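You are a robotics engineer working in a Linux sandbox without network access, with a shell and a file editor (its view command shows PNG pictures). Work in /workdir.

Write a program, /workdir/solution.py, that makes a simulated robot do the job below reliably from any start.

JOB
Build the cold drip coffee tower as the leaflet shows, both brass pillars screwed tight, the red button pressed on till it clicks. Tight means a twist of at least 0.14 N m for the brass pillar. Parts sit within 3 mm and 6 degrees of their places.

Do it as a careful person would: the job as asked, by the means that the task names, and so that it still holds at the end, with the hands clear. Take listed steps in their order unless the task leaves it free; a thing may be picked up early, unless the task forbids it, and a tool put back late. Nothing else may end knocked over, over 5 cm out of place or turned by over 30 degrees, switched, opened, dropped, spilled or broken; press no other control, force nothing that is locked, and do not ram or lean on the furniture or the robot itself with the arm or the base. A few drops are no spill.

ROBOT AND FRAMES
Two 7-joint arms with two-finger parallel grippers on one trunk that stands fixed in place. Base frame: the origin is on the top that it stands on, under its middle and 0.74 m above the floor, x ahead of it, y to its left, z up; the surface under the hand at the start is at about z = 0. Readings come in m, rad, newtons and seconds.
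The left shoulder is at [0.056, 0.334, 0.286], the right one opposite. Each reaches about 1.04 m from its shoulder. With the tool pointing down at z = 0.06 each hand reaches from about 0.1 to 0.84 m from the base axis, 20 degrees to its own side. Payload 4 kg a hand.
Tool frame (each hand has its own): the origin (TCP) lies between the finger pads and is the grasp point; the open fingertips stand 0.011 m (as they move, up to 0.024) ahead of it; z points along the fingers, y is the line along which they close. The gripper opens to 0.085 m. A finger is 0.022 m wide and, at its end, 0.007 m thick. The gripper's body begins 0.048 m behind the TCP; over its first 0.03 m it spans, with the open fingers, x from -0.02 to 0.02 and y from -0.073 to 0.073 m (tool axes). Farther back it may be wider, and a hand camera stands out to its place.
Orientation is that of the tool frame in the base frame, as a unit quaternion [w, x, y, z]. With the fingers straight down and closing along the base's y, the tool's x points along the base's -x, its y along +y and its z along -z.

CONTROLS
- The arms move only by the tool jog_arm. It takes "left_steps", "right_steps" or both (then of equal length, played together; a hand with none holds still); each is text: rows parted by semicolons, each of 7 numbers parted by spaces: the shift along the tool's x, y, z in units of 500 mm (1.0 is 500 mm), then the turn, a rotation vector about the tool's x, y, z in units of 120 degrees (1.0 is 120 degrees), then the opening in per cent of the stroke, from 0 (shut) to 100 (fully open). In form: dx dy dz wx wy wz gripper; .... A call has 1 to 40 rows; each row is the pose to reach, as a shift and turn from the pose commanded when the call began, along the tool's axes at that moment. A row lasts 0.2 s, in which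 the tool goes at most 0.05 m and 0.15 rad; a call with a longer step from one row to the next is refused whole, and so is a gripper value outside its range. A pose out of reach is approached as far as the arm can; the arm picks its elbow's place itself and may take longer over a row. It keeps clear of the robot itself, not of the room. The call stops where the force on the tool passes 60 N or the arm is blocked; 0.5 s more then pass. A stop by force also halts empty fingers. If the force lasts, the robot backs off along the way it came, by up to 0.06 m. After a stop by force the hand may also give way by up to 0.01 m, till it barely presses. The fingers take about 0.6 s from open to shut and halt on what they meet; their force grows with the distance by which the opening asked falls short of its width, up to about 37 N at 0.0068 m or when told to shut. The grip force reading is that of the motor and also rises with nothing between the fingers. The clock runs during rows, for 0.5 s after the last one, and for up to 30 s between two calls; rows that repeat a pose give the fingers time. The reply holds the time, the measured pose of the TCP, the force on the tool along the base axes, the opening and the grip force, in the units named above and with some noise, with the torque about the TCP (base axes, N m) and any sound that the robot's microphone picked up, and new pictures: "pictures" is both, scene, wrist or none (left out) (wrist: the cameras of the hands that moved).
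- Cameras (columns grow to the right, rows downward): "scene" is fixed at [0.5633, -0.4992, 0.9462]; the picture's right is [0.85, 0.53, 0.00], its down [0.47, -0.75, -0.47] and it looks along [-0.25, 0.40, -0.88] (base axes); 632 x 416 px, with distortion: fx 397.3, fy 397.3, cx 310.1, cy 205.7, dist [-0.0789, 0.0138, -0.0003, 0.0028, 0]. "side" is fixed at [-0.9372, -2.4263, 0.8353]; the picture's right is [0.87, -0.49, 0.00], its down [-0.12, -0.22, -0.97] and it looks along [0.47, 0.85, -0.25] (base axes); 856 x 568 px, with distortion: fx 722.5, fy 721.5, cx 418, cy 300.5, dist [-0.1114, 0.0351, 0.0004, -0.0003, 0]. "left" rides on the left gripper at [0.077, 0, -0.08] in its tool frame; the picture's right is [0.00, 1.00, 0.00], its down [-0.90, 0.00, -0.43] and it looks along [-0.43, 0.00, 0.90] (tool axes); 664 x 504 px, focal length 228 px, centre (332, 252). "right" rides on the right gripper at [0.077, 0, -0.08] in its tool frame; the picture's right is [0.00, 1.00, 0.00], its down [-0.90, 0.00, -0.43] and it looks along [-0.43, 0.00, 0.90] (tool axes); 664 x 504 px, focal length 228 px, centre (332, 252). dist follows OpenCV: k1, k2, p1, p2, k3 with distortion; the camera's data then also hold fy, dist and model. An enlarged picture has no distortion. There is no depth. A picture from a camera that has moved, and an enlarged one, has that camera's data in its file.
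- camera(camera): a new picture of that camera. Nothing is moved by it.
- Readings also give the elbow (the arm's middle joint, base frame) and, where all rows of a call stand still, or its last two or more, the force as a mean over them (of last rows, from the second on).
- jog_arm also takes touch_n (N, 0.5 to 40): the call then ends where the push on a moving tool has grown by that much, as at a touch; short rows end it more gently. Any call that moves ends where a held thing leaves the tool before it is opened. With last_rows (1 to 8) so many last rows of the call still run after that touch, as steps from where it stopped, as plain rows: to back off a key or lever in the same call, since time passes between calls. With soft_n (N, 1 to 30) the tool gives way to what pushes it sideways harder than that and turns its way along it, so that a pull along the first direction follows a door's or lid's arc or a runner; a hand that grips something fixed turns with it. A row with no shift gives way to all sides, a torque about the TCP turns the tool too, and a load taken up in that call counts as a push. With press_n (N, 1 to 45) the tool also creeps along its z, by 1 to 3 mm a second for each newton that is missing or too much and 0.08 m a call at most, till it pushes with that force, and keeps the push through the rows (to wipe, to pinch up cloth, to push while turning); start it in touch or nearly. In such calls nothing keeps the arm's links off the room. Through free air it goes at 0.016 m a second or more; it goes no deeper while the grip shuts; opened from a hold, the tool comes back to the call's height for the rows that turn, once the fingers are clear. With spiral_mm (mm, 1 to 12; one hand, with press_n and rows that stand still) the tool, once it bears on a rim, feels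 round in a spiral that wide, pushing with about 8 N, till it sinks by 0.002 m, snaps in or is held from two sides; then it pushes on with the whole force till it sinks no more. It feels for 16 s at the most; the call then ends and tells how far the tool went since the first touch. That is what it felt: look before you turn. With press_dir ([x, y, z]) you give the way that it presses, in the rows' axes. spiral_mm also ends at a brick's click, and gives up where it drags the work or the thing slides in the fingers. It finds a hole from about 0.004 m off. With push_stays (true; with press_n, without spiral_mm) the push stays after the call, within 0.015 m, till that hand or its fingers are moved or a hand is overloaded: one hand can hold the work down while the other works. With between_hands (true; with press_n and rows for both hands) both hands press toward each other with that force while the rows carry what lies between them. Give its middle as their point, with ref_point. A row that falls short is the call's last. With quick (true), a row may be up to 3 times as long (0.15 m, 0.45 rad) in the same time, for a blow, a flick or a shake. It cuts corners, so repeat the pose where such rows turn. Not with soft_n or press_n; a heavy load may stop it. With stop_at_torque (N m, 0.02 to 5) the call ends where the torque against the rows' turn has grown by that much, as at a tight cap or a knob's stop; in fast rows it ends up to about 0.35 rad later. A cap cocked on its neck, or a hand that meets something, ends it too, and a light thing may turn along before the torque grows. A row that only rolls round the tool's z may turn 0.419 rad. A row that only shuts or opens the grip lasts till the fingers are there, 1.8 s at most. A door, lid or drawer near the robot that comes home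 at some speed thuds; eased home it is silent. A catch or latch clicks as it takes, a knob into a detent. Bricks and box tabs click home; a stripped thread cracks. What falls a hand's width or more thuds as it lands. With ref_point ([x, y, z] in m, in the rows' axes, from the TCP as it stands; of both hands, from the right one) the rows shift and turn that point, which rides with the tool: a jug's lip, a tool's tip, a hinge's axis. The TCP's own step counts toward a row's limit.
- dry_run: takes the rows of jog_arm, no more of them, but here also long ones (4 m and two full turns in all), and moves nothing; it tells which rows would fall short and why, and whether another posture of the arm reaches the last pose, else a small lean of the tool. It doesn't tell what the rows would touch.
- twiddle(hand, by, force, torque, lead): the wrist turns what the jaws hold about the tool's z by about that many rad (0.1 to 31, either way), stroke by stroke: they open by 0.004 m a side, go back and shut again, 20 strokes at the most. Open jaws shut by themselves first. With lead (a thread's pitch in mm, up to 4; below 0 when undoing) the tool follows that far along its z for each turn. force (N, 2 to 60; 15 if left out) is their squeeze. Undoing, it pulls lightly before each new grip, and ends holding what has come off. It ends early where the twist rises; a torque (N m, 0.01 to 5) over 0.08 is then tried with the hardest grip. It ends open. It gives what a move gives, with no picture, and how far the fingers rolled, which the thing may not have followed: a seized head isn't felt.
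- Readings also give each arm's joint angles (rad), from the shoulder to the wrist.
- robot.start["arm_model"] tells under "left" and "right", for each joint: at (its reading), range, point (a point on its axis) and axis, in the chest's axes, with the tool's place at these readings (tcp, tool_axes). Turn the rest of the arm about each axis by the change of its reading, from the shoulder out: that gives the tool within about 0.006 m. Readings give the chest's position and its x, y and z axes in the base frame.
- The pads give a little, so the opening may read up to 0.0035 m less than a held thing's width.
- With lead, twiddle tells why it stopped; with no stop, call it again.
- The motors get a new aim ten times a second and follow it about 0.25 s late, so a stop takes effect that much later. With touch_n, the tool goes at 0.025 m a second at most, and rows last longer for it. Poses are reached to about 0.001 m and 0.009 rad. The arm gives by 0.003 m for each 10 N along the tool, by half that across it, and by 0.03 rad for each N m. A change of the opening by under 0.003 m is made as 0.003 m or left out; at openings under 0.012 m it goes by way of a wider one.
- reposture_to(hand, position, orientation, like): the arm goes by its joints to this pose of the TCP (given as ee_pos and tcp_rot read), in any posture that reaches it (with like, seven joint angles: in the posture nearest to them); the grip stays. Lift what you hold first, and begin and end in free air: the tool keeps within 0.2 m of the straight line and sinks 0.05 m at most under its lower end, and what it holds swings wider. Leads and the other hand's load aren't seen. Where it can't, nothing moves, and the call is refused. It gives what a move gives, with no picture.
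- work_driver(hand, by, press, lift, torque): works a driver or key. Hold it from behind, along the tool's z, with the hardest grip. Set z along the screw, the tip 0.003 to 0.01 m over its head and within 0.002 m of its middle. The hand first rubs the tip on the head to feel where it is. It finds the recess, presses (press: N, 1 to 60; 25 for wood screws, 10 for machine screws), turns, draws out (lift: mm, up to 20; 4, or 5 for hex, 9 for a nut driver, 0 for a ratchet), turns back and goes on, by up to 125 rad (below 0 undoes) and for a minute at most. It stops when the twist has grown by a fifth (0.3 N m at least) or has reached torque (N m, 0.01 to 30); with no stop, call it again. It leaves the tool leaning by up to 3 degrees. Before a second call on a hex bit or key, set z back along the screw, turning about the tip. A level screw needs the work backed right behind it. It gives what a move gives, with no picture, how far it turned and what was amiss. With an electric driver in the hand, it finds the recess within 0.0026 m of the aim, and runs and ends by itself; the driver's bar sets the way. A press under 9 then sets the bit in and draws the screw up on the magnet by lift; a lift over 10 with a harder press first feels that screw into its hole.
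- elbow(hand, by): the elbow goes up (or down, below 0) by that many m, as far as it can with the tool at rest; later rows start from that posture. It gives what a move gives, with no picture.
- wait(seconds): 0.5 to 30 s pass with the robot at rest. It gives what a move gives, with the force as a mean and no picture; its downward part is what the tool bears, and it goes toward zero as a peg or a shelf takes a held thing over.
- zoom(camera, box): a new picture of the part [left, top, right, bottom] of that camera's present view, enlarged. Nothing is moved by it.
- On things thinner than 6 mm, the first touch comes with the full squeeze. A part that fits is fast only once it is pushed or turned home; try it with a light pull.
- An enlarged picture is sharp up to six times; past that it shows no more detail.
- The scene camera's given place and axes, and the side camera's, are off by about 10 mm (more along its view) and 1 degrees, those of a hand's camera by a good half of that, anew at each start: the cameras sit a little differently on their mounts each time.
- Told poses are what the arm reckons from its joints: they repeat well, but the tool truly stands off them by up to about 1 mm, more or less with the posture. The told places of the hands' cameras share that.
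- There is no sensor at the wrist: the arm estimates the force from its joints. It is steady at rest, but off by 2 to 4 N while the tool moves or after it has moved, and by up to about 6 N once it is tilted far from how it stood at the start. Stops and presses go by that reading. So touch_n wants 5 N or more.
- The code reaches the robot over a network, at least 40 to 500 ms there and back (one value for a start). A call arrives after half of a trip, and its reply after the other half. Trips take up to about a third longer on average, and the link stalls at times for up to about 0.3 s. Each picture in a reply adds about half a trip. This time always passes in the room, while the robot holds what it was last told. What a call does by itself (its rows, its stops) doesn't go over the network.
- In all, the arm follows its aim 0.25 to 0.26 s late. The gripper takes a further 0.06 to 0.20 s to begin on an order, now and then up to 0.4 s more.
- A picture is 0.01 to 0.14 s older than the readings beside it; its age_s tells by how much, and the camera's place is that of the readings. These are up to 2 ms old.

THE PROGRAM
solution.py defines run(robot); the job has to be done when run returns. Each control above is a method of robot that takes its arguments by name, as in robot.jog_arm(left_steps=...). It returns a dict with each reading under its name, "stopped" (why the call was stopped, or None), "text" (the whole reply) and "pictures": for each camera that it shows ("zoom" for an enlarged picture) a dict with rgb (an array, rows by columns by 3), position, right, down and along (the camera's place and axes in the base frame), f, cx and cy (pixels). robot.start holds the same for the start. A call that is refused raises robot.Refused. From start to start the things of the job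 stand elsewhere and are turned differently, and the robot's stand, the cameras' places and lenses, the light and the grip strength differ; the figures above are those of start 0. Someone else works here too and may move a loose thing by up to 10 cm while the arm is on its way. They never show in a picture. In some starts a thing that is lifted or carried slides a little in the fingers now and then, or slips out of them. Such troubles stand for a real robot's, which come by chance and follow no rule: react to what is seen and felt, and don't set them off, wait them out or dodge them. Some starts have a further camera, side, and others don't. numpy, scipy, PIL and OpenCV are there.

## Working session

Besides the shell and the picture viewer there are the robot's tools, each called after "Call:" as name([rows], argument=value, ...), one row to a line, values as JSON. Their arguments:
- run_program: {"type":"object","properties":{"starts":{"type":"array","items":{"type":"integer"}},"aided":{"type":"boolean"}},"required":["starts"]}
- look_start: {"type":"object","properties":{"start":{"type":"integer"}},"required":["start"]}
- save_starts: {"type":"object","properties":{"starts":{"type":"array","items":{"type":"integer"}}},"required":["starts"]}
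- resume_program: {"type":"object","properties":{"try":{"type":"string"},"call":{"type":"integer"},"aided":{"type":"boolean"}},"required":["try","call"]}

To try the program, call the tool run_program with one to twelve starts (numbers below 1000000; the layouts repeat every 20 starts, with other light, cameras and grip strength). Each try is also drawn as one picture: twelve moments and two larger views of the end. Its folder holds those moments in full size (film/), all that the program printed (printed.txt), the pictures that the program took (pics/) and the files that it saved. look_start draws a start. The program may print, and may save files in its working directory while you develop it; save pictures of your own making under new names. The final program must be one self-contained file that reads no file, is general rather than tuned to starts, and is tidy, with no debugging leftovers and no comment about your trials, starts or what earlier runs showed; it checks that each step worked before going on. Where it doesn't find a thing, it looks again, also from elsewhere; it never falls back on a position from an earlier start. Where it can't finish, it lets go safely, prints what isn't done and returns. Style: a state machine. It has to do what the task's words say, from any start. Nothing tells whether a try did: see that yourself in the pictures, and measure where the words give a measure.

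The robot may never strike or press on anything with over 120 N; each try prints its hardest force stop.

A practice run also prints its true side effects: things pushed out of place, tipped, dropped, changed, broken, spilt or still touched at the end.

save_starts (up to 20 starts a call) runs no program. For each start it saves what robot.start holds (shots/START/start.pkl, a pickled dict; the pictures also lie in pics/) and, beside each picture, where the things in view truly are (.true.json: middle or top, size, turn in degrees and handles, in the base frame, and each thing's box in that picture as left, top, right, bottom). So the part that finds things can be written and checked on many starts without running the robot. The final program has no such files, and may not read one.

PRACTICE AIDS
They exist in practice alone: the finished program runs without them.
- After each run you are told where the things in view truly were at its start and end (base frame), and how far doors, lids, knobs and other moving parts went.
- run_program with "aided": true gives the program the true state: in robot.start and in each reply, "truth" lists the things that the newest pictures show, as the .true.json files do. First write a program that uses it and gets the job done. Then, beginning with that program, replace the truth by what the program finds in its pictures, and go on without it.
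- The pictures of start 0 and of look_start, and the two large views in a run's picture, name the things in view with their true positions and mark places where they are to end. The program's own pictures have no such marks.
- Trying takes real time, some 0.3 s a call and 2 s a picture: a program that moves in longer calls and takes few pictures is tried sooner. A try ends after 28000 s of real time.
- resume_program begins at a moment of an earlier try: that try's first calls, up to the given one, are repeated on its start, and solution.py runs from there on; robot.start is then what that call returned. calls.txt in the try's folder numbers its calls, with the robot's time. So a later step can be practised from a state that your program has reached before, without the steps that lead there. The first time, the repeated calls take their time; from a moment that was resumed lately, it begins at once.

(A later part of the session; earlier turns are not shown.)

```bash
cd /workdir; cat src/f_search* src/g_arm* src/h_room*
```

```text
# ------------------------------------------------------------ finding things

SUPPORTS = ("mat", "socket", "ring")
ROBOT_FEET = np.array([(0.06, 0.33), (0, 0), (0.06, -0.33)])


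def nearest_views(views, thing, count):
    """The views that show the thing largest."""
    views = [view for view in views if view.camera.local(thing.middle)[2] > 0.03 and view.shows(
        view.project(thing.middle), -thing.shape.size / view.pixel_size(thing.middle))]
    return sorted(views, key=lambda view: norm(view.camera.p - thing.middle) / view.f
                  * (1 + view.hides(thing.middle) + ~view.shows(view.project(thing.middle))))[:count]


def merit(edges, colour, seen):
    return edges * np.sqrt(np.clip(colour / 0.6, 0, 1)) * np.minimum(seen / 0.55, 1)


def evidence(thing, views, others=(), focus=None):
    """How surely (0 to 1) the views show the thing where it is thought to be, by its edges and colour."""
    edges, colours, seen = 0.0, [], [1e-6]
    for view in views:
        eye = thing.pose.local(view.camera.p)
        points, _, _, weights = thing.shape.edges(eye)
        whole = weights[norm(points - focus[0]) < focus[1]].sum() if focus else weights.sum()
        points, tangents, weights = seen_edges(view, thing, others, focus)
        if len(points) > 3:
            uv, normals = image_normals(view, thing.pose.apply(points), tangents @ thing.pose.R.T)
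            tensor = view.edge_tensor(max(1, 0.3 * MM / view.pixel_size(thing.middle)))
            edges += edge_response(tensor, uv[None], normals)[0] @ weights / whole
            seen.append(weights.sum() / whole)
        skin = thing.pose.apply(thing.shape.skin(eye))
        skin = skin[in_sight(view, skin, others) > 0.5]
        if len(skin):
            colours.extend(likeness(sample(view.tones, view.project(skin)[None])[0], COLOURS[thing.kind]))
    return merit(edges / sum(seen), np.mean(colours or [0.3]), max(seen))


class Search:
    """Looks in some views for a thing of one kind, among the things that are known already."""

    def __init__(self, kind, views, others, level=None):
        self.kind, self.shape, self.views, self.others, self.level = kind, SHAPES[kind], views, others, level
        self.step = float(np.clip(0.1 * self.shape.radius + 0.0015, 0.002, 0.012))
        blocks = [other.pose.apply(cloud) for other in others if other.kind not in SUPPORTS
                  for cloud in other.shape.clouds]
        self.maps = {}
        for view in views:
            unexplained = np.float32((view.free == FAR) & (view.depth_before(blocks) == FAR))
            unexplained = cv2.erode(unexplained, np.ones((5, 5)))
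            unexplained[[0, -1]], unexplained[:, [0, -1]] = 0, 0
            self.maps[view] = np.uint8(255 * cv2.merge([unexplained, unexplained * likeness(view.tones, COLOURS[kind])]))

    def best(self, low, high, fallen=False):
        """The likeliest thing between two corners of the table, and its evidence."""
        found = [self.near(guess, fallen) for guess in self._guesses(low, high, fallen)]
        return max((each for each in found if self._vacant(each[0].middle)), key=lambda each: each[1], default=(None, 0))

    def _attitudes(self, fallen, tilted):
        """The ways in which the thing may be turned."""
        if not self.shape.round:
            spins = np.radians([-3, 0, 3] if self.kind in ("leaflet", "mat") else np.arange(0, 180, 7.5))
            return [turn(UP * spin) @ turn(-EY * np.pi / 3 * (self.kind == "leaflet")) for spin in spins]
        tilts = [(0.0, 1)] + [(np.radians(16), 8)] * bool(tilted and self.shape.radius > 0.02)
        if fallen:
            tilts += [(tilt, 1 + int(np.sin(tilt) * 450 * self.shape.size + 8 * (tilt < 3)))
                      for tilt in self.shape.fallen_tilts()]
        return [turn(heading(angle) * tilt) for tilt, count in tilts for angle in 2 * np.pi * np.arange(count) / count]

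    def _guesses(self, low, high, fallen):
        """The few places where a coarse scan makes the thing likeliest."""
        grid = ground_grid(low, high, self.step)
        colour = np.zeros(grid.shape[:2] + (2,), np.float32)
        for view in self.views:
            for height in (0.2, 0.6):
                uv = view.project(grid + UP * ((self.level or 0.006) + height * self.shape.height))
                colour += sample(self.maps[view], uv) / np.float32(255)
        colour = cv2.blur(colour[:, :, 1] / (colour[:, :, 0] + 0.5), (3, 3))
        likely = (cv2.dilate(np.uint8(colour > 0.15), np.ones((7, 7))) > 0) & self._vacant(grid)
        scored = []
        for i, j in np.ndindex(*-(-np.array(likely.shape) // 16)):
            tile = np.s_[16 * i:16 * i + 16, 16 * j:16 * j + 16]
            if likely[tile].any():
                scored += [self._scan(axes, grid[tile][likely[tile]], self.step, 3)
                           for axes in self._attitudes(fallen, False)]
        guesses = []
        for thing, _ in sorted(scored, key=lambda each: -each[1]):
            if len(guesses) < 4 and all(norm(thing.middle - other.middle) > 4 * self.step for other in guesses):
                guesses.append(thing)
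        return guesses

    def near(self, guess, fallen=False):
        """The guess after a finer scan and a fit, and its evidence."""
        near = ground_grid((-3 * self.step,) * 2, (3 * self.step,) * 2, self.step / 2).reshape(-1, 3)
        attitudes = self._attitudes(fallen, True) if self.shape.round else [
            turn(UP * spin) @ guess.pose.R for spin in np.radians([-4, -2, 0, 2, 4])]
        scored = [self._scan(axes, near + guess.middle * [1, 1, 0], self.step / 2, 4) for axes in attitudes]
        found = []
        for thing, score in sorted(scored, key=lambda each: -each[1] - 0.05 * (each[0].pose.tilt < 0.01))[:2]:
            views, plain = nearest_views(self.views, thing, 4), thing.pose.tilt < 0.01 or not self.shape.round
            leeway = leeway_of([self.step / 2, self.step / 2, 0.001 if plain else 0.003], 0.1 * (not plain),
                               0.03 * (not self.shape.round))
            thing = fit(thing, views, leeway, self.others)
            found.append((thing, evidence(thing, views, self.others) - 0.03 * (not plain)))
        return max(found, key=lambda each: each[1])

    def _scan(self, axes, places, step, view_count):
        """The best of the places (of its middle, seen from above) for the thing turned that way, and its merit."""
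        thing = Thing(self.kind, Pose(-axes @ self.shape.middle, axes))
        level = self.level or support_height(self.others, places, self.kind)[:, None]
        shifts = places + UP * (level - thing.bottom)
        centre = shifts.mean(axis=0)
        edges, seen, colour = 0.0, [np.full(len(shifts), 1e-6)], np.zeros((len(shifts), 2))
        for view in nearest_views(self.views, thing.at(thing.pose.moved(centre)), view_count):
            eye = thing.pose.local(view.camera.p - centre)
            points, tangents, _, weights = (some(rows, 90) for rows in self.shape.edges(eye))
            points, skin = thing.pose.apply(points), thing.pose.apply(some(self.shape.skin(eye), 20))
            normals = image_normals(view, points + centre, tangents @ axes.T)[1]
            uv = view.project(np.concatenate([points, skin]) + shifts[:, None])
            shown = sample(self.maps[view], uv) / np.float32(255)
            weights = shown[:, :len(points), 0] * weights / weights.sum()
            tensor = view.edge_tensor(max(1, 0.5 * step / view.pixel_size(centre)))
            edges += np.sum(edge_response(tensor, uv[:, :len(points)], normals) * weights, axis=1)
            seen.append(weights.sum(axis=1))
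            colour += shown[:, len(points):].sum(axis=1)
        merits = merit(edges / sum(seen), colour[:, 1] / (colour[:, 0] + 1), np.max(seen, axis=0))
        return thing.at(thing.pose.moved(shifts[np.argmax(merits)])), merits.max()

    def _vacant(self, places):
        """Whether the thing's middle can be at each of the places, for all the other things."""
        vacant = np.all(norm(places[..., None, :2] - ROBOT_FEET) > 0.055, axis=-1) | (self.kind in ("leaflet", "mat"))
        for other in self.others:
            if other.kind == self.kind or other.kind not in SUPPORTS and other.pose.tilt < 0.5:
                vacant &= other.shape.outside(other.pose.local(places)) > min(0.3 * self.shape.radius, 0.02)
        return vacant


def support_height(things, places, kind):
    """The height at which a thing of that kind rests at each of the places."""
    height = np.zeros(len(places))
    for mat in things:
        if mat.kind == "mat" != kind:
            on_it = np.all(np.abs(mat.pose.local(places))[:, :2] < mat.shape.bodies[0].half[:2], axis=1)
            height[on_it] = mat.shape.height + 0.008 * (kind in ("coaster", "deck"))
    return height


def table_bounds(views):
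    """The corners of the wooden top."""
    grid = ground_grid((-0.06, -0.8), (0.9, 0.9), 0.01)
    wooden, seen = np.zeros((2,) + grid.shape[:2])
    for view in views:
        uv = view.project(grid)
        shown = view.shows(uv) & ~view.hides(grid)
        wooden, seen = wooden + shown * likeness(sample(view.tones, uv), WOOD), seen + shown
    wooden = cv2.morphologyEx(np.uint8(wooden > 0.35 * seen + 0.01), cv2.MORPH_OPEN, np.ones((3, 3))) > 0
    x, y = grid[wooden.sum(axis=1) > 10, 0, 0], grid[0, wooden.sum(axis=0) > 10, 1]
    return np.array([x.min(), y.min()]), np.array([x.max(), y.max()])


# ---------------------------------------------------------------------- arms

ROW_SHIFT, ROW_TURN, ROWS_A_CALL = 0.045, 0.14, 40
PICTURE = np.array([664.0, 504.0])
LINK_RADIUS = 0.055
TOUCH = 7.0
FELL_SHORT = "it fell short"
TRUNK = np.array([(0, 0, 0.03), (0.04, 0, 0.085), (-0.07, 0, 0.085)] + [(-0.03 * i, 0, 0.1 + 0.1 * i) for i in range(6)])


class Trouble(Exception):
    """Something did not go as it was meant to."""


class Slip(Trouble):
    """The held thing has left the fingers."""


def link_balls(joints):
    """Middles of balls along the upper arm and the forearm, for the joints' points of one or more postures."""
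    shares = np.linspace(0, 1, 8)[:, None]
    return np.concatenate([joints[..., a, None, :] * (1 - shares) + joints[..., b, None, :] * shares
                           for a, b in ((1, 3), (3, 5))], axis=-2)


class Arm:
    """One arm with its hand and camera: what it reads, what it holds and how it is moved."""

    def __init__(self, robot, side):
        start = robot.start
        self.robot, self.side, self.outward = robot, side, EY if side == "left" else -EY
        self.chain = Chain(start["arm_model"][side], Pose(start["chest position"], np.transpose(start["chest axes"])))
        self.column = self.chain.shoulder * [1, 1, 0] + UP * np.linspace(0, self.chain.shoulder[2], 8)[:, None]
        self.other, self.load, self.mount, self.gain, self.heard = None, None, Pose(), 1.0, ""
        self.take_in(start)
        self.aim, self.asked, self.elbow_up = self.pose, FULL_OPENING, False

    def take_in(self, reply):
        reading = {key[len(self.side) + 1:]: value for key, value in reply.items() if key.startswith(self.side)}
        w, x, y, z = reading["tcp_rot"]
        self.pose = Pose(reading["ee_pos"], Rotation.from_quat([x, y, z, w]).as_matrix())
        self.posture, self.opening = np.array(reading["joint angles"]), reading["grip_width"]
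        self.force = np.array(reading.get("mean force", reading["wrist_force"]))
        self.heard += reply.get("heard", "")

    @property
    def held(self):
        """The load, where it is in the room."""
        return self.load.at(self.pose * self.load.pose)

    @property
    def joints(self):
        return self.chain.forward(self.posture[None])[0][0]

    def line(self, start, end, step=ROW_SHIFT, posture=None):
        """Poses along a straight move; from a given posture, the hand turns the way that its wrist has room."""
        swings = [shortest_turn(-UP, pose.axis) for pose in (start, end)]
        first, last = (Pose(R=swing.T @ pose.R @ POINTING_DOWN).yaw for swing, pose in zip(swings, (start, end)))
        swing, change, spin = turn_vector(swings[0]), np.subtract(*map(turn_vector, swings[::-1])), wrap(last - first)
        if posture is not None:
            a, b = (pose.p - self.chain.hand * pose.axis - self.chain.shoulder for pose in (start, end))
            sense = -self.outward[1]
            wrist = posture[6] + sense * (spin - np.arctan2(b[1], b[0]) + np.arctan2(a[1], a[0]))
            spin += sense * (wrap(wrist) - wrist)
        count = int(max(norm(end.p - start.p) / step, (norm(change) + abs(spin)) / ROW_TURN)) + 1
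        return [Pose(start.p + share * (end.p - start.p), turn(swing + share * change) @ tool_axes(first + share * spin))
                for share in np.arange(1, count + 1) / count]

    def jog(self, poses, opening=None, **options):
        """Goes through the poses, a row each. Returns why the robot stopped before their end, if it did."""
        self.asked = self.asked if opening is None else float(np.clip(opening, 0, FULL_OPENING))
        for i in range(0, len(poses), ROWS_A_CALL):
            start, part = self.aim, poses[i:i + ROWS_A_CALL]
            rows = [(*start.local(pose.p) / 0.5, *turn_vector(start.R.T @ pose.R) / np.radians(120),
                     100 * self.asked / FULL_OPENING) for pose in part]
            steps = ";".join(" ".join(f"{number:.6f}" for number in row) for row in rows)
            stop = self.command(self.robot.jog_arm, **{f"{self.side}_steps": steps}, **options)
            if stop and "row's line" in stop:
                self.aim = min(part, key=lambda pose: norm(pose.p - self.pose.p))
                along = unit(part[-1].p - start.p)
                self.aim = self.aim.moved(along * (along @ (self.pose.p - self.aim.p)))
            if stop or "press_n" in options:
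                return stop
            off, turned = self.pose.p - part[-1].p, turn_vector(self.pose.R @ part[-1].R.T)
            if norm(off) > 0.008 or norm(turned) > 0.06:
                return FELL_SHORT
            trust = min(0.3 + 2 * norm(part[-1].p - start.p), 0.7)
            self.aim = part[-1].turned(trust * turned).moved(trust * off)
        return None

    def command(self, control, **arguments):
        """Calls one of the robot's controls and goes on from where that leaves the hand."""
        reply = control(**arguments)
        self.take_in(reply)
        self.aim = self.pose
        if self.load and ("left the tool" in (reply["stopped"] or "") or self.opening < self.asked + 0.8 * MM):
            raise Slip(f"the {self.load.kind} slipped out of the fingers")
        return reply["stopped"]

    def travel(self, poses, opening=None, **options):
        """Goes through the poses in free air."""
        stop = self.jog(poses, opening, **options)
        if stop == FELL_SHORT and norm(self.pose.p - poses[-1].p) < 0.025:
            stop = self.jog(self.line(self.aim, poses[-1], 0.015), **options)
        if stop:
            raise Trouble(f"the {self.side} arm stopped: {stop}")

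    def go(self, goal, opening=None, step=ROW_SHIFT, **options):
        self.travel(self.line(self.aim, goal, step), opening, **options)

    def settle(self, goal, step=0.02, **options):
        """Goes to a pose nearby, and again while the arm misses it by more than its usual play."""
        for _ in range(4):
            self.go(goal, step=step, **options)
            if norm((goal.p - self.pose.p)[:2]) < 0.8 * MM and norm(turn_vector(self.pose.R.T @ goal.R)) < 0.009:
                break

    def lower(self, height, step=0.002, touch=TOUCH):
        """Goes straight down until the TCP is at a height. Tells whether the hand met something before."""
        return bool(self.jog(self.line(self.aim, self.aim.lifted(height - self.aim.p[2]), step), touch_n=touch))

    def grip(self, opening):
        self.jog([self.aim], opening)

    def raise_elbow(self):
        self.take_in(self.robot.elbow(hand=self.side, by=0.2))
        self.elbow_up = True

    def blocks(self):
        """Convex blocks that cover the arm, without its hand."""
        ball = 0.9 * LINK_RADIUS * unit(np.array(list(np.ndindex(3, 3, 3))) - 1.0)
        return [middle + ball for middle in (*self.column, *link_balls(self.joints))]

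    def calibrate_camera(self):
        """Learns where the camera sits and how it renders colours. The hand has to be open."""
        pictures = [self.picture(), self.picture(PICTURE * [0.5, 0.75], 2)]
        self.mount, _ = calibrate([View(picture, opening=self.opening) for picture in pictures])
        self.gain = white_balance(View(pictures[0], self.mount, self.opening))

    def picture(self, middle=PICTURE / 2, times=1):
        if times <= 1:
            return self.robot.camera(camera=self.side)["pictures"][self.side]
        half = PICTURE / 2 / times
        middle = np.clip(middle, half, PICTURE - half)
        box = [float(edge) for edge in (*(middle - half), *(middle + half))]
        return self.robot.zoom(camera=self.side, box=box)["pictures"]["zoom"]

    def look(self, point=None, radius=None, load=True):
        """A new view: the whole one, or an enlarged one of a ball round a point. With load, that counts as in the way."""
        if point is None:
            picture = self.picture()
        else:
            seen = (self.pose * HAND_CAMERA * self.mount).local(point)
            depth = max(seen[2], 0.03)
            picture = self.picture(PICTURE / 2 + 228 * seen[:2] / depth, min(6, 1.1 * depth ** 2 / norm(seen) / radius))
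        other_hand = self.other.pose.apply(box_corners(*hand_boxes(self.other.opening)))
        trunk = TRUNK[:, None] + box_corners(np.zeros((1, 3)), np.full((1, 3), 0.045))
        view = View(picture, self.mount, self.opening, self.gain, [*self.blocks(), *self.other.blocks(), *other_hand, *trunk])
        return view.masked(self.held) if load and self.load else view


# ------------------------------------------------------------------ planning

TRAVEL_HEIGHT = 0.13
TRAVEL_GAP = 0.015
SLIDE = 0.025


class Room:
    """All that one arm has to keep clear of, and the ways between it."""

    def __init__(self, arm, things, walls, alone=False):
        self.arm, self.things, self.walls = arm, things, walls
        other = arm.other
        hand = other.pose.apply([(0, -0.035, -0.01), (0, 0.035, -0.01), (0, -0.04, -0.06), (0, 0.04, -0.06),
                                 (0.06, 0, -0.11), (0.03, 0, -0.16), (0, 0, -0.11), (0, 0, -0.21), (0, 0, -0.26)])
        self.balls = np.concatenate([TRUNK, other.column, *([] if alone else [link_balls(other.joints), hand])])
        solid = [thing.pose.apply(thing.shape.points) for thing in things if thing.kind != "mat"]
        balls = np.concatenate([self.balls, arm.column])
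        self.points = np.concatenate([balls, *solid])
        self.radii = LINK_RADIUS * (np.arange(len(self.points)) < len(balls))
        self.tree, self.ball_tree = cKDTree(np.concatenate([[(0, 0, -1)], *solid])), cKDTree(self.balls)

    def gap(self, pose, opening, load=None, floor=-1.0):
        """How far the hand at a pose keeps from all above the floor, but for the table and the mats.

        A load counts too, with the room that it would take if it slid down in the fingers.
        """
        middles, halves = hand_boxes(opening)
        points = pose.local(self.points)
        near = np.all(np.abs(points - (0.025, 0, -0.14)) < (0.11, 0.12, 0.25) + self.radii[:, None], axis=1)
        near &= self.points[:, 2] + self.radii > floor
        beyond = np.abs(points[near].T[:, None] - middles.T[:, :, None]) - halves.T[:, :, None]
        gaps = (np.sqrt(np.sum(np.maximum(beyond, 0) ** 2, axis=0)) + np.minimum(beyond.max(axis=0), 0)).min(axis=0)
        gap = (gaps - self.radii[near]).min(initial=0.03)
        for slide in (0, SLIDE) if load else ():
            points = (pose * load.pose).lifted(-slide).local(self.points) - load.shape.middle
            gap = min(gap, (np.maximum(load.shape.outside(points), np.abs(points[:, 2]) - load.shape.middle[2])
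                            - self.radii).min())
        return min(gap, (self.walls - hand_corners(pose, opening)[:, :2]).min())

    def headroom(self, pose, opening):
        """How far the hand at a pose keeps above the table and the mats."""
        corners = hand_corners(pose, opening)
        return (corners[:, 2] - support_height(self.things, corners, "hand")).min()

    def links_free(self, postures):
        """Whether the arm's links keep clear of all, for each of the postures."""
        links = link_balls(self.arm.chain.forward(postures)[0])[:, 2:]
        gaps = [self.tree.query(links, distance_upper_bound=0.1)[0], (self.walls - links[..., :2]).min(axis=2),
                links[..., 2], self.ball_tree.query(links)[0] - LINK_RADIUS]
        return np.min(gaps, axis=(0, 2)) > LINK_RADIUS + 0.025

    def reaches(self, pose):
        postures = self.arm.chain.postures(pose)
        return len(postures) and self.links_free(postures).any()

    def follows(self, posture, poses):
        """The posture in which the arm ends if it can go through the poses with room to spare, else None."""
        postures = self.arm.chain.follow(posture, poses)
        if postures is None:
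            return None
        margins = self.arm.chain.margin(postures)
        free = margins.min() > min(0.06, self.arm.chain.margin(posture) - 0.01) and margins[-1] > 0.06
        return postures[-1] if free and self.links_free(postures).all() else None

    def route(self, goal, opening, onward=()):
        """The rows of a free way to a pose, from which the arm can go on to the onward poses; or None."""
        arm, start = self.arm, self.arm.aim
        least = min(TRAVEL_GAP, *(self.gap(pose, opening, arm.load) - MM for pose in (start, goal)))
        hang = max(0.025, start.p[2] - arm.held.bottom if arm.load else 0)
        hub = 0.36 * EX + 0.22 * arm.outward
        for height in np.arange(TRAVEL_HEIGHT + hang, 0.46, 0.05):
            first, last = (pose.lifted(max(0, height - pose.p[2])) for pose in (start, goal))
            for middle in ([], [Pose(hub + UP * max(first.p[2], last.p[2]), first.R)]):
                rows = self._rows([start, first, *middle, last, goal], onward)
                if rows and all(self.gap(pose, opening, arm.load) > least for pose in rows):
                    return rows
        return None

    def _rows(self, corners, onward):
        """The rows from corner to corner, if the arm can follow them."""
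        rows, posture, corners = [], self.arm.posture, [*corners, *onward]
        for i, (start, end) in enumerate(zip(corners, corners[1:])):
            if norm(end.p - start.p) + norm(end.R - start.R).sum() < 1e-6:
                continue
            leg = self.arm.line(start, end, 0.04, posture)
            posture = self.follows(posture, leg)
            if posture is None:
                return None
            if i < len(corners) - len(onward) - 1:
                rows += [*leg, end]
        return rows[:-1] or [corners[0]]
```

```bash
cd /workdir; cat src/i_steps* src/j_scene* src/k_plans* src/l_lookout*
```

```text
# ------------------------------------------------------------ leaflet's steps

class Grip(NamedTuple):
    """How a part is taken, in mm: the finger tips' height on it, its width there, and how much less is asked."""
    tips: float
    width: float
    squeeze: float = 8


GRIPS = {
    "coaster": Grip(3.5, 58), "carafe": Grip(16, 56), "collar": Grip(6, 46, 5), "deck": Grip(-2, 60),
    "pillar": Grip(30, 18), "chamber": Grip(22, 42), "filter": Grip(35, 12), "spreader": Grip(6, 46),
    "finial": Grip(3, 18), "seat": Grip(28, 19.6), "rod": Grip(40, 5.2), "tank": Grip(18, 58),
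    "lid": Grip(12, 19.6), "button": Grip(4, 16),
}


class Mate(NamedTuple):
    """The spot that takes a part: on what an earlier step built, where on that (mm) and how far round it to look."""
    step: str
    x: float
    z: float
    radius: float

    @property
    def focus(self):
        return np.array([self.x, 0, self.z]) * MM, self.radius * MM


class Step(NamedTuple):
    """A part and its mates. In mm: how far below them it ends, over how much of that way it is guided,
    and how far short of its place it stands after a light push. A gate is a mate that it passes on its way."""
    name: str
    kind: str
    mates: tuple
    depth: float
    guided: float
    short: float = 0
    gate: Mate = None


STUDS = Mate("base", -SPAN, 121, 24), Mate("base", SPAN, 121, 24)
PINS = Mate("first pillar", 0, 87, 24), Mate("second pillar", 0, 87, 24)
CHAMBER_RIM = Mate("chamber", 0, 52, 26)
ROD_TIP = Mate("rod", 0, 85, 14)
STEPS = (
    Step("coaster", "coaster", (Mate("base", 0, 20.3, 38),), 2.3, 2.3),
    Step("carafe", "carafe", (Mate("coaster", 0, 9, 32),), 2.8, 2.8),
    Step("collar", "collar", (Mate("carafe", 0, 56, 26),), 6, 6),
    Step("lower deck", "deck", STUDS, 21, 21),
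    Step("first pillar", "pillar", STUDS[:1], 13, 13, 4.5),
    Step("second pillar", "pillar", STUDS[1:], 13, 13, 4.5),
    Step("chamber", "chamber", (Mate("lower deck", 0, 8, 45),), 14, 14),
    Step("filter", "filter", (CHAMBER_RIM,), 48, 48),
    Step("spreader", "spreader", (CHAMBER_RIM,), 6, 6),
    Step("upper deck", "deck", PINS, 20.2, 20.2),
    Step("first finial", "finial", PINS[:1], 12.2, 12.2),
    Step("second finial", "finial", PINS[1:], 12.2, 12.2),
    Step("seat", "seat", (Mate("upper deck", 0, 8, 45),), 22.2, 22.2),
    Step("rod", "rod", (Mate("seat", 0, 40, 18),), 28.5, 28.5),
    Step("tank", "tank", (Mate("seat", 0, 40, 32),), 13.8, 13.8),
    Step("lid", "lid", (Mate("tank", 0, 46, 33),), 7, 7, gate=ROD_TIP),
    Step("button", "button", (ROD_TIP,), 7.5, 7.5, 3),
)
LID_BORE = 6 * MM


# ----------------------------------------------------------------- the table

SURE, LIKELY = 0.4, 0.25
SEARCH_ORDER = ("leaflet mat mat base deck deck coaster tank collar chamber spreader seat pillar pillar filter "
                "finial finial button lid stand carafe ring").split()


class Scene:
    """What is known of the table: the things that stay, the loose parts and the tower as far as it is built."""

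    def __init__(self):
        self.fixed, self.loose, self.tower = [], [], {}
        self.low, self.high = np.array([-0.06, -0.6]), np.array([0.66, 0.62])

    def things(self, *without):
        return [thing for thing in (*self.fixed, *self.loose, *self.tower.values()) if thing not in without]

    def room(self, arm, *without, alone=False):
        """The room that an arm has; alone, the other arm is thought away."""
        return Room(arm, self.things(*without), self.high + 0.01, alone)

    def rest(self, thing):
        """Puts a thing that was measured a little off its support onto it."""
        off = support_height(self.fixed, thing.middle[None], thing.kind)[0] - thing.bottom
        if abs(off) < 3.5 * MM and thing.kind != "leaflet":
            thing.pose = thing.pose.lifted(off)

    def add(self, thing):
        self.rest(thing)
        if thing.kind == "stand":
            self.fixed.append(Thing("socket", thing.pose))
            self.loose.append(Thing("rod", thing.pose))
        elif thing.kind == "base":
            self.tower["base"] = thing
        else:
            (self.loose if thing.kind in GRIPS else self.fixed).append(thing)

    def relocate(self, thing, pose):
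        """Notes a loose thing's new pose, turned about its axis as little as its shape allows."""
        if thing.shape.round:
            pose = Pose(pose.p, shortest_turn(thing.pose.axis, pose.axis) @ thing.pose.R)
        else:
            pose = pose * upright((0, 0, 0), np.pi * (pose.R[:, 0] @ thing.pose.R[:, 0] < 0))
        thing.pose = pose
        self.rest(thing)

    def around(self, place, radius):
        """The corners of the piece of table round a place."""
        return np.maximum(place[:2] - radius, self.low), np.minimum(place[:2] + radius, self.high)

    @property
    def platform(self):
        """The highest board of the tower."""
        return [thing for thing in self.tower.values() if not thing.shape.round][-1]

    @property
    def top(self):
        return max(thing.top for thing in self.tower.values())

    def move_tower(self, thing, pose):
        """Takes the whole tower along with one of its parts, which was seen at a new pose."""
        change = pose * thing.pose.inverse()
        for part in self.tower.values():
            part.pose = change * part.pose

    def spots(self, step):
        """Where the step's mates are."""
        return [self.tower[mate.step].pose.apply(mate.focus[0]) for mate in step.mates]

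    def seated(self, step, spots):
        """The pose in which the step's part ends."""
        yaw = np.arctan2(*(spots[-1] - spots[0])[1::-1])
        return upright(np.mean(spots, axis=0) - UP * step.depth * MM, yaw)


# --------------------------------------------------------- choosing the grips

LEANS = (0,), (-17, 17), (-34, 34), (-50,)
LET_GO = 0.012


class Plan(NamedTuple):
    """How a part is to be taken: the hand's pose in the part's frame, and its opening on the way there."""
    hold: Pose
    opening: float


def hold_on(kind, spin, lean):
    """The tool's pose in the frame of a part that it grips, spun about the part's axis and leaning from it."""
    grip, axes = GRIPS[kind], tool_axes(spin, lean)
    tips = np.array([np.clip(lean / 0.5, -1, 1) * 7 * MM, 0, finger_reach(grip.width * MM)])
    return Pose(UP * (grip.tips + 4.5 * abs(np.sin(lean))) * MM - axes @ tips, axes)


def spins_of(kind):
    return np.radians(np.arange(0, 360, 10 if SHAPES[kind].round else 180))


def drawn_back(pose, height):
    """The pose, drawn back along its fingers until their tips are at a height."""
    return pose.moved(pose.axis * max(0, height + 0.025 - pose.p[2]) / pose.axis[2])


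def turning(arm, goal):
    """What it costs the arm to turn its hand to a pose: the turn itself, and nearness to the wrist's limit."""
    reach = goal.p - arm.chain.hand * goal.axis - arm.chain.shoulder
    yaw = Pose(R=shortest_turn(goal.axis, -UP) @ goal.R @ POINTING_DOWN).yaw
    wrist = wrap(yaw - np.arctan2(reach[1], reach[0]) - np.pi) * -arm.outward[1]
    return 0.4 * abs(wrist - arm.posture[6]) + 3 * max(0, abs(wrist) - 2.1)


def best_first(costed, count=24):
    return [each for _, each in sorted(costed, key=lambda pair: pair[0])[:count]]


def grips(room, part, leans):
    """The ways to take the part that leave the hand room, the best first."""
    arm, width, plans = room.arm, GRIPS[part.kind].width * MM, []
    for lean, spin in itertools.product(np.radians(leans), spins_of(part.kind)):
        hold = hold_on(part.kind, spin, lean)
        grasp = part.pose * hold
        if room.headroom(grasp, width) < MM or not room.reaches(grasp):
            continue
        for slack in (0.024, 0.012):
            opening = min(width + slack, FULL_OPENING)
            gap = min(room.gap(grasp, width), *(room.gap(grasp.moved(-back * grasp.axis), opening)
                                                for back in (0, 0.02, 0.045, 0.08)))
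            if gap > 0.002:
                plans.append((turning(arm, grasp) + (0.024 - slack) * 150 - 300 * min(gap, 0.015), Plan(hold, opening)))
    return best_first(plans)


def placings(room, place, floor=0.0):
    """The poses of the hand, with its load at a place, that leave it room, the best first.

    The hand goes no lower than the floor.
    """
    arm, found = room.arm, []
    for spin in spins_of(arm.load.kind):
        hand = place.turned(UP * spin) * arm.load.pose.inverse()
        tips = hand_corners(hand, arm.opening)[:, 2].min()
        low, tips = hand.lifted(max(0, floor - tips)), max(tips, floor)
        if room.headroom(low, arm.opening) < MM or not room.reaches(low):
            continue
        gap = min(room.gap(low.lifted(up), opening, floor=tips + 2 * MM)
                  for up in (0, 0.015, 0.03, 0.06) for opening in (arm.opening, arm.opening + LET_GO))
        if gap > 0.002:
            found.append((turning(arm, hand) - 400 * min(gap, 0.012), hand))
    return best_first(found)


def free_places(scene, arm, part):
    """Level places, well within the arm's reach and far from other things, where a part can be put for a while."""
    places = ground_grid((0.14, scene.low[1] + 0.1), scene.high - 0.08, 0.02).reshape(-1, 3)
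    things = scene.things(part)
    solid = np.concatenate([thing.pose.apply(thing.shape.points)[:, :2] for thing in things if thing.kind != "mat"])
    room = cKDTree(solid).query(places[:, :2])[0] - part.shape.size
    for mat in (thing for thing in things if thing.kind == "mat"):
        room[np.abs(mat.shape.outside(mat.pose.local(places))) < part.shape.size + 0.01] = 0
    reach = norm((places - arm.chain.shoulder)[:, :2])
    places[:, 2] = support_height(things, places, "part")
    cost = norm(places - part.middle) - 8 * np.minimum(room, 0.08)
    return best_first(zip(cost[(room > 0.03) & (np.abs(reach - 0.42) < 0.12)],
                          places[(room > 0.03) & (np.abs(reach - 0.42) < 0.12)]), 8)


# ------------------------------------------------------------------- looking

SURVEY_POSES = {"right": ((0.40, -0.08, -20), (0.47, -0.33, -45), (0.27, -0.42, -110), (0.20, -0.13, -70)),
                "left": ((0.38, 0.14, 15), (0.47, 0.33, 45), (0.19, 0.18, 70))}
MOVED_AT_MOST = 0.13


def camera_at(place, yaw, lean):
    """The pose of the tool that has its camera at a place."""
    axes = tool_axes(yaw, lean)
    return Pose(place - axes @ HAND_CAMERA.p, axes)


class Lookout:
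    """Takes the pictures, and keeps the scene true to them."""

    def __init__(self, arms, scene):
        self.arms, self.scene = arms, scene

    # ................................................... placing the cameras

    def bring(self, arm, goal, gap=TRAVEL_GAP):
        """Brings an empty hand to a pose, if there is a free way."""
        if norm(goal.p - arm.aim.p) < 0.04 and norm(goal.R - arm.aim.R).sum() < 0.3:
            return True
        room = self.scene.room(arm)
        rows = room.gap(goal, FULL_OPENING) > gap and room.route(goal, FULL_OPENING)
        if rows:
            arm.travel(rows, FULL_OPENING)
        return bool(rows)

    def park(self, arm):
        """Puts an idle hand high up on its own side."""
        return any(self.bring(arm, camera_at(np.array([x, 0, 0.42]) + y * arm.outward, arm.outward[1] * 0.8, 0))
                   for x, y in ((0.45, 0.36), (0.36, 0.42), (0.4, 0.26)))

    def watch(self, arm, spot):
        """Puts an idle hand aside, where its camera sees a spot of the tower."""
        posts = self.scene.tower["base"].pose.yaw
        bearings = arm.outward[1] * np.radians([90, 75, 105, 60])
        return any(self.bring(arm, camera_at(spot * [1, 1, 0] + 0.33 * heading(bearing) + UP * max(0.23, spot[2] + 0.1),
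                                             bearing + np.pi, np.radians(22)), 0.025)
                   for bearing in sorted(bearings, key=lambda bearing: abs(np.sin(bearing - posts)) < 0.35))

    def overview(self):
        """Views of the whole table from above."""
        views = []
        for arm in self.arms:
            if len(self.scene.things()):
                self.park(arm.other)
            for x, y, yaw in SURVEY_POSES[arm.side]:
                place = np.array([x, y, 0.4])
                if self.bring(arm, camera_at(place, np.radians(yaw), np.radians(-8)), 0):
                    if not arm.elbow_up:
                        arm.raise_elbow()
                    views += [arm.look(), arm.look(place * [1, 1, 0], 0.2)]
        return views

    def look_closer(self, thing):
        """An enlarged view of a thing from above, by a free hand."""
        arms = sorted(self.arms, key=lambda arm: norm(arm.chain.shoulder - thing.middle))
        for arm in (arm for arm in arms if not arm.load):
            seen, yaw = (arm.pose * HAND_CAMERA).local(thing.middle), Pose(R=arm.pose.R @ POINTING_DOWN).yaw
            in_view = seen[2] < 0.3 and abs(seen[0]) < 0.6 * seen[2] and -0.9 * seen[2] < seen[1] < 0.1 * seen[2]
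            if in_view or any(self.bring(arm, camera_at(thing.middle * [1, 1, 0] + UP * 0.28 - 0.05 * heading(way), way, 0))
                              for way in yaw + np.radians([0, 45, -45, 90, -90, 135, -135, 180])):
                return [arm.look(thing.middle, thing.shape.size + 0.015)]
        return []

    # ............................................................ loose parts

    def survey(self):
        """Finds all that stands on the table."""
        scene, views = self.scene, self.overview()
        scene.low, scene.high = table_bounds(views)
        for kind in SEARCH_ORDER:
            thing = self.seek(kind, views, scene.low, scene.high, scene.things())
            if thing:
                scene.add(thing)

    def seek(self, kind, views, low, high, others, fallen=False):
        """Finds a thing between two corners of the table; where the views leave doubt, it looks closer."""
        for _ in range(3):
            thing, sure = Search(kind, views, others).best(low, high, fallen)
            if sure >= SURE:
                return thing
            if sure < 0.15 or kind in ("leaflet", "mat"):
                return None
            closer = self.look_closer(thing)
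            thing, sure = Search(kind, closer, others).near(thing, fallen) if closer else (thing, sure)
            if sure >= 0.32:
                return thing
            others = [*others, thing]
        return None

    def recheck(self, arm, part):
        """Looks whether a part and its neighbours are in their places. Tells whether one of them has moved."""
        scene, whole, changed = self.scene, arm.look(), False
        closer = [arm.look(part.middle, part.shape.size + 0.015)]
        seen, sure = Search(part.kind, closer, scene.things(part)).near(part, part.pose.tilt > 0.6)
        missing = [part] if sure < LIKELY else []
        if not missing:
            changed = norm(seen.middle - part.middle) > 0.008 or angle_between(seen.pose.axis, part.pose.axis) > 0.1
            scene.relocate(part, seen.pose)
        missing += [thing for thing in scene.loose if thing is not part and norm(thing.middle - part.middle) < 0.22
                    and is_gone(thing, whole, scene.things(thing))]
        for thing in missing:
            seen = self.seek(thing.kind, [whole], *scene.around(thing.middle, MOVED_AT_MOST), scene.things(thing))
            if seen:
                changed |= thing is part or norm(seen.middle - thing.middle) > 0.008
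                scene.relocate(thing, seen.pose)
            elif thing is part:
                scene.loose.remove(part)
                raise Trouble("it is no longer where it was")
        return changed

    def find_anew(self, kind, last_seen=None):
        """Looks for a lost part: round where it was last, then all over the table."""
        scene = self.scene
        if last_seen is not None:
            probe = Thing("deck", upright(last_seen * [1, 1, 0]))
            self.look_closer(probe)
            views = [arm.look() for arm in self.arms] + [arm.look(probe.middle, 0.12) for arm in self.arms]
            thing = self.seek(kind, views, *scene.around(last_seen, 0.16), scene.things(), True)
            if thing:
                return thing
        return self.seek(kind, self.overview(), scene.low, scene.high, scene.things(), True)

    # .............................................................. the tower

    def track_tower(self, arm):
        """Brings the tower's known place up to date. Tells whether it has moved much."""
        scene, platform = self.scene, self.scene.platform
        others = scene.things(platform)
        views = [arm.look(platform.middle, 0.1)]
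        seen = fit(platform, views, leeway_of([0.003, 0.003, 0.001], 0, 0.04), others)
        if evidence(seen, views, others) > 0.15:
            scene.move_tower(platform, seen.pose)
            return False
        search = Search(platform.kind, [arm.look()], [*scene.fixed, *scene.loose], platform.pose.p[2])
        seen, sure = search.best(*scene.around(platform.middle, MOVED_AT_MOST))
        if sure < LIKELY:
            raise Trouble("the tower is not to be seen")
        scene.move_tower(platform, seen.pose.turned(UP * np.pi * (seen.pose.R[:, 0] @ platform.pose.R[:, 0] < 0)))
        return True

    def measure_mate(self, arm, mate):
        """Where the mate's spot is, from close by."""
        thing = self.scene.tower[mate.step]
        point, radius = mate.focus
        views, spread = [arm.look(thing.pose.apply(point), radius + 0.005)], 0.003 if thing.kind == "rod" else 0.001
        seen = fit(thing, views, leeway_of([spread, spread, 0.0007]), self.scene.things(thing), mate.focus)
        return seen.pose.apply(point)

    def side_view(self, arm, thing):
        """The other hand's view of a thing over the tower, shifted to agree with this hand's measure of the tower."""
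        platform = self.scene.platform
        view = arm.other.look((thing.middle + platform.middle) / 2, norm(thing.middle - platform.middle) / 2 + 0.06)
        seen = fit(platform, [view.masked(thing)], leeway_of(0.002), self.scene.things(platform))
        return view.shifted(platform.pose.p - seen.pose.p)

    def measure_load(self, arm, from_side=False):
        """Sees whether the part has slid in the fingers; with the other hand's view, also just how it sits there."""
        held, others, found = arm.held, self.scene.things(), []
        views = [arm.look(held.middle - 0.008 * UP, held.shape.size + 0.016, load=False)]
        views += [self.side_view(arm, held)] if from_side else []
        closing = unit(arm.pose.R[:, 1] * [1, 1, 0])
        axes = np.column_stack([np.cross(closing, UP), closing, UP])
        lever = held.middle - held.pose.apply(UP * (GRIPS[held.kind].tips + 4) * MM)
        for slide in (0, 0.004, 0.011, 0.019):
            loose = slide or from_side
            leeway = leeway_of(np.array([0.7 if loose else 0.4, 0.4, 2.2 if loose else 0.6]) * MM,
                               [0.006, 0.06 if slide else 0.02], 0.005 * (not held.shape.round), axes, lever)
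            seen = fit(held.at(held.pose.lifted(-slide)), views, leeway, others)
            found.append((0.06 * bool(slide) - evidence(seen, views, others), (seen, loose)))
        seen, changed = best_first(found)[0]
        if changed:
            arm.load = held.at(arm.pose.inverse() * seen.pose)

    def inspect(self, arm, part):
        """The part as both hands see it near its place on the tower, and how surely."""
        views, others = [arm.look(part.middle, part.shape.size + 0.008), self.side_view(arm, part)], self.scene.things()
        seen = fit(part, views, leeway_of([0.0015, 0.0015, 0.003], 0.04, 0.02 * (not part.shape.round)), others)
        return seen, evidence(seen, views, others)


def is_gone(thing, view, others):
    """Whether the view shows the thing's place plainly, without the thing."""
    skin = thing.pose.apply(thing.shape.skin(thing.pose.local(view.camera.p)))
    if len(skin) == 0 or in_sight(view, skin, others).mean() < 0.8:
        return False
    return evidence(fit(thing, [view], leeway_of([0.002, 0.002, 0.001]), others), [view], others) < 0.15
```

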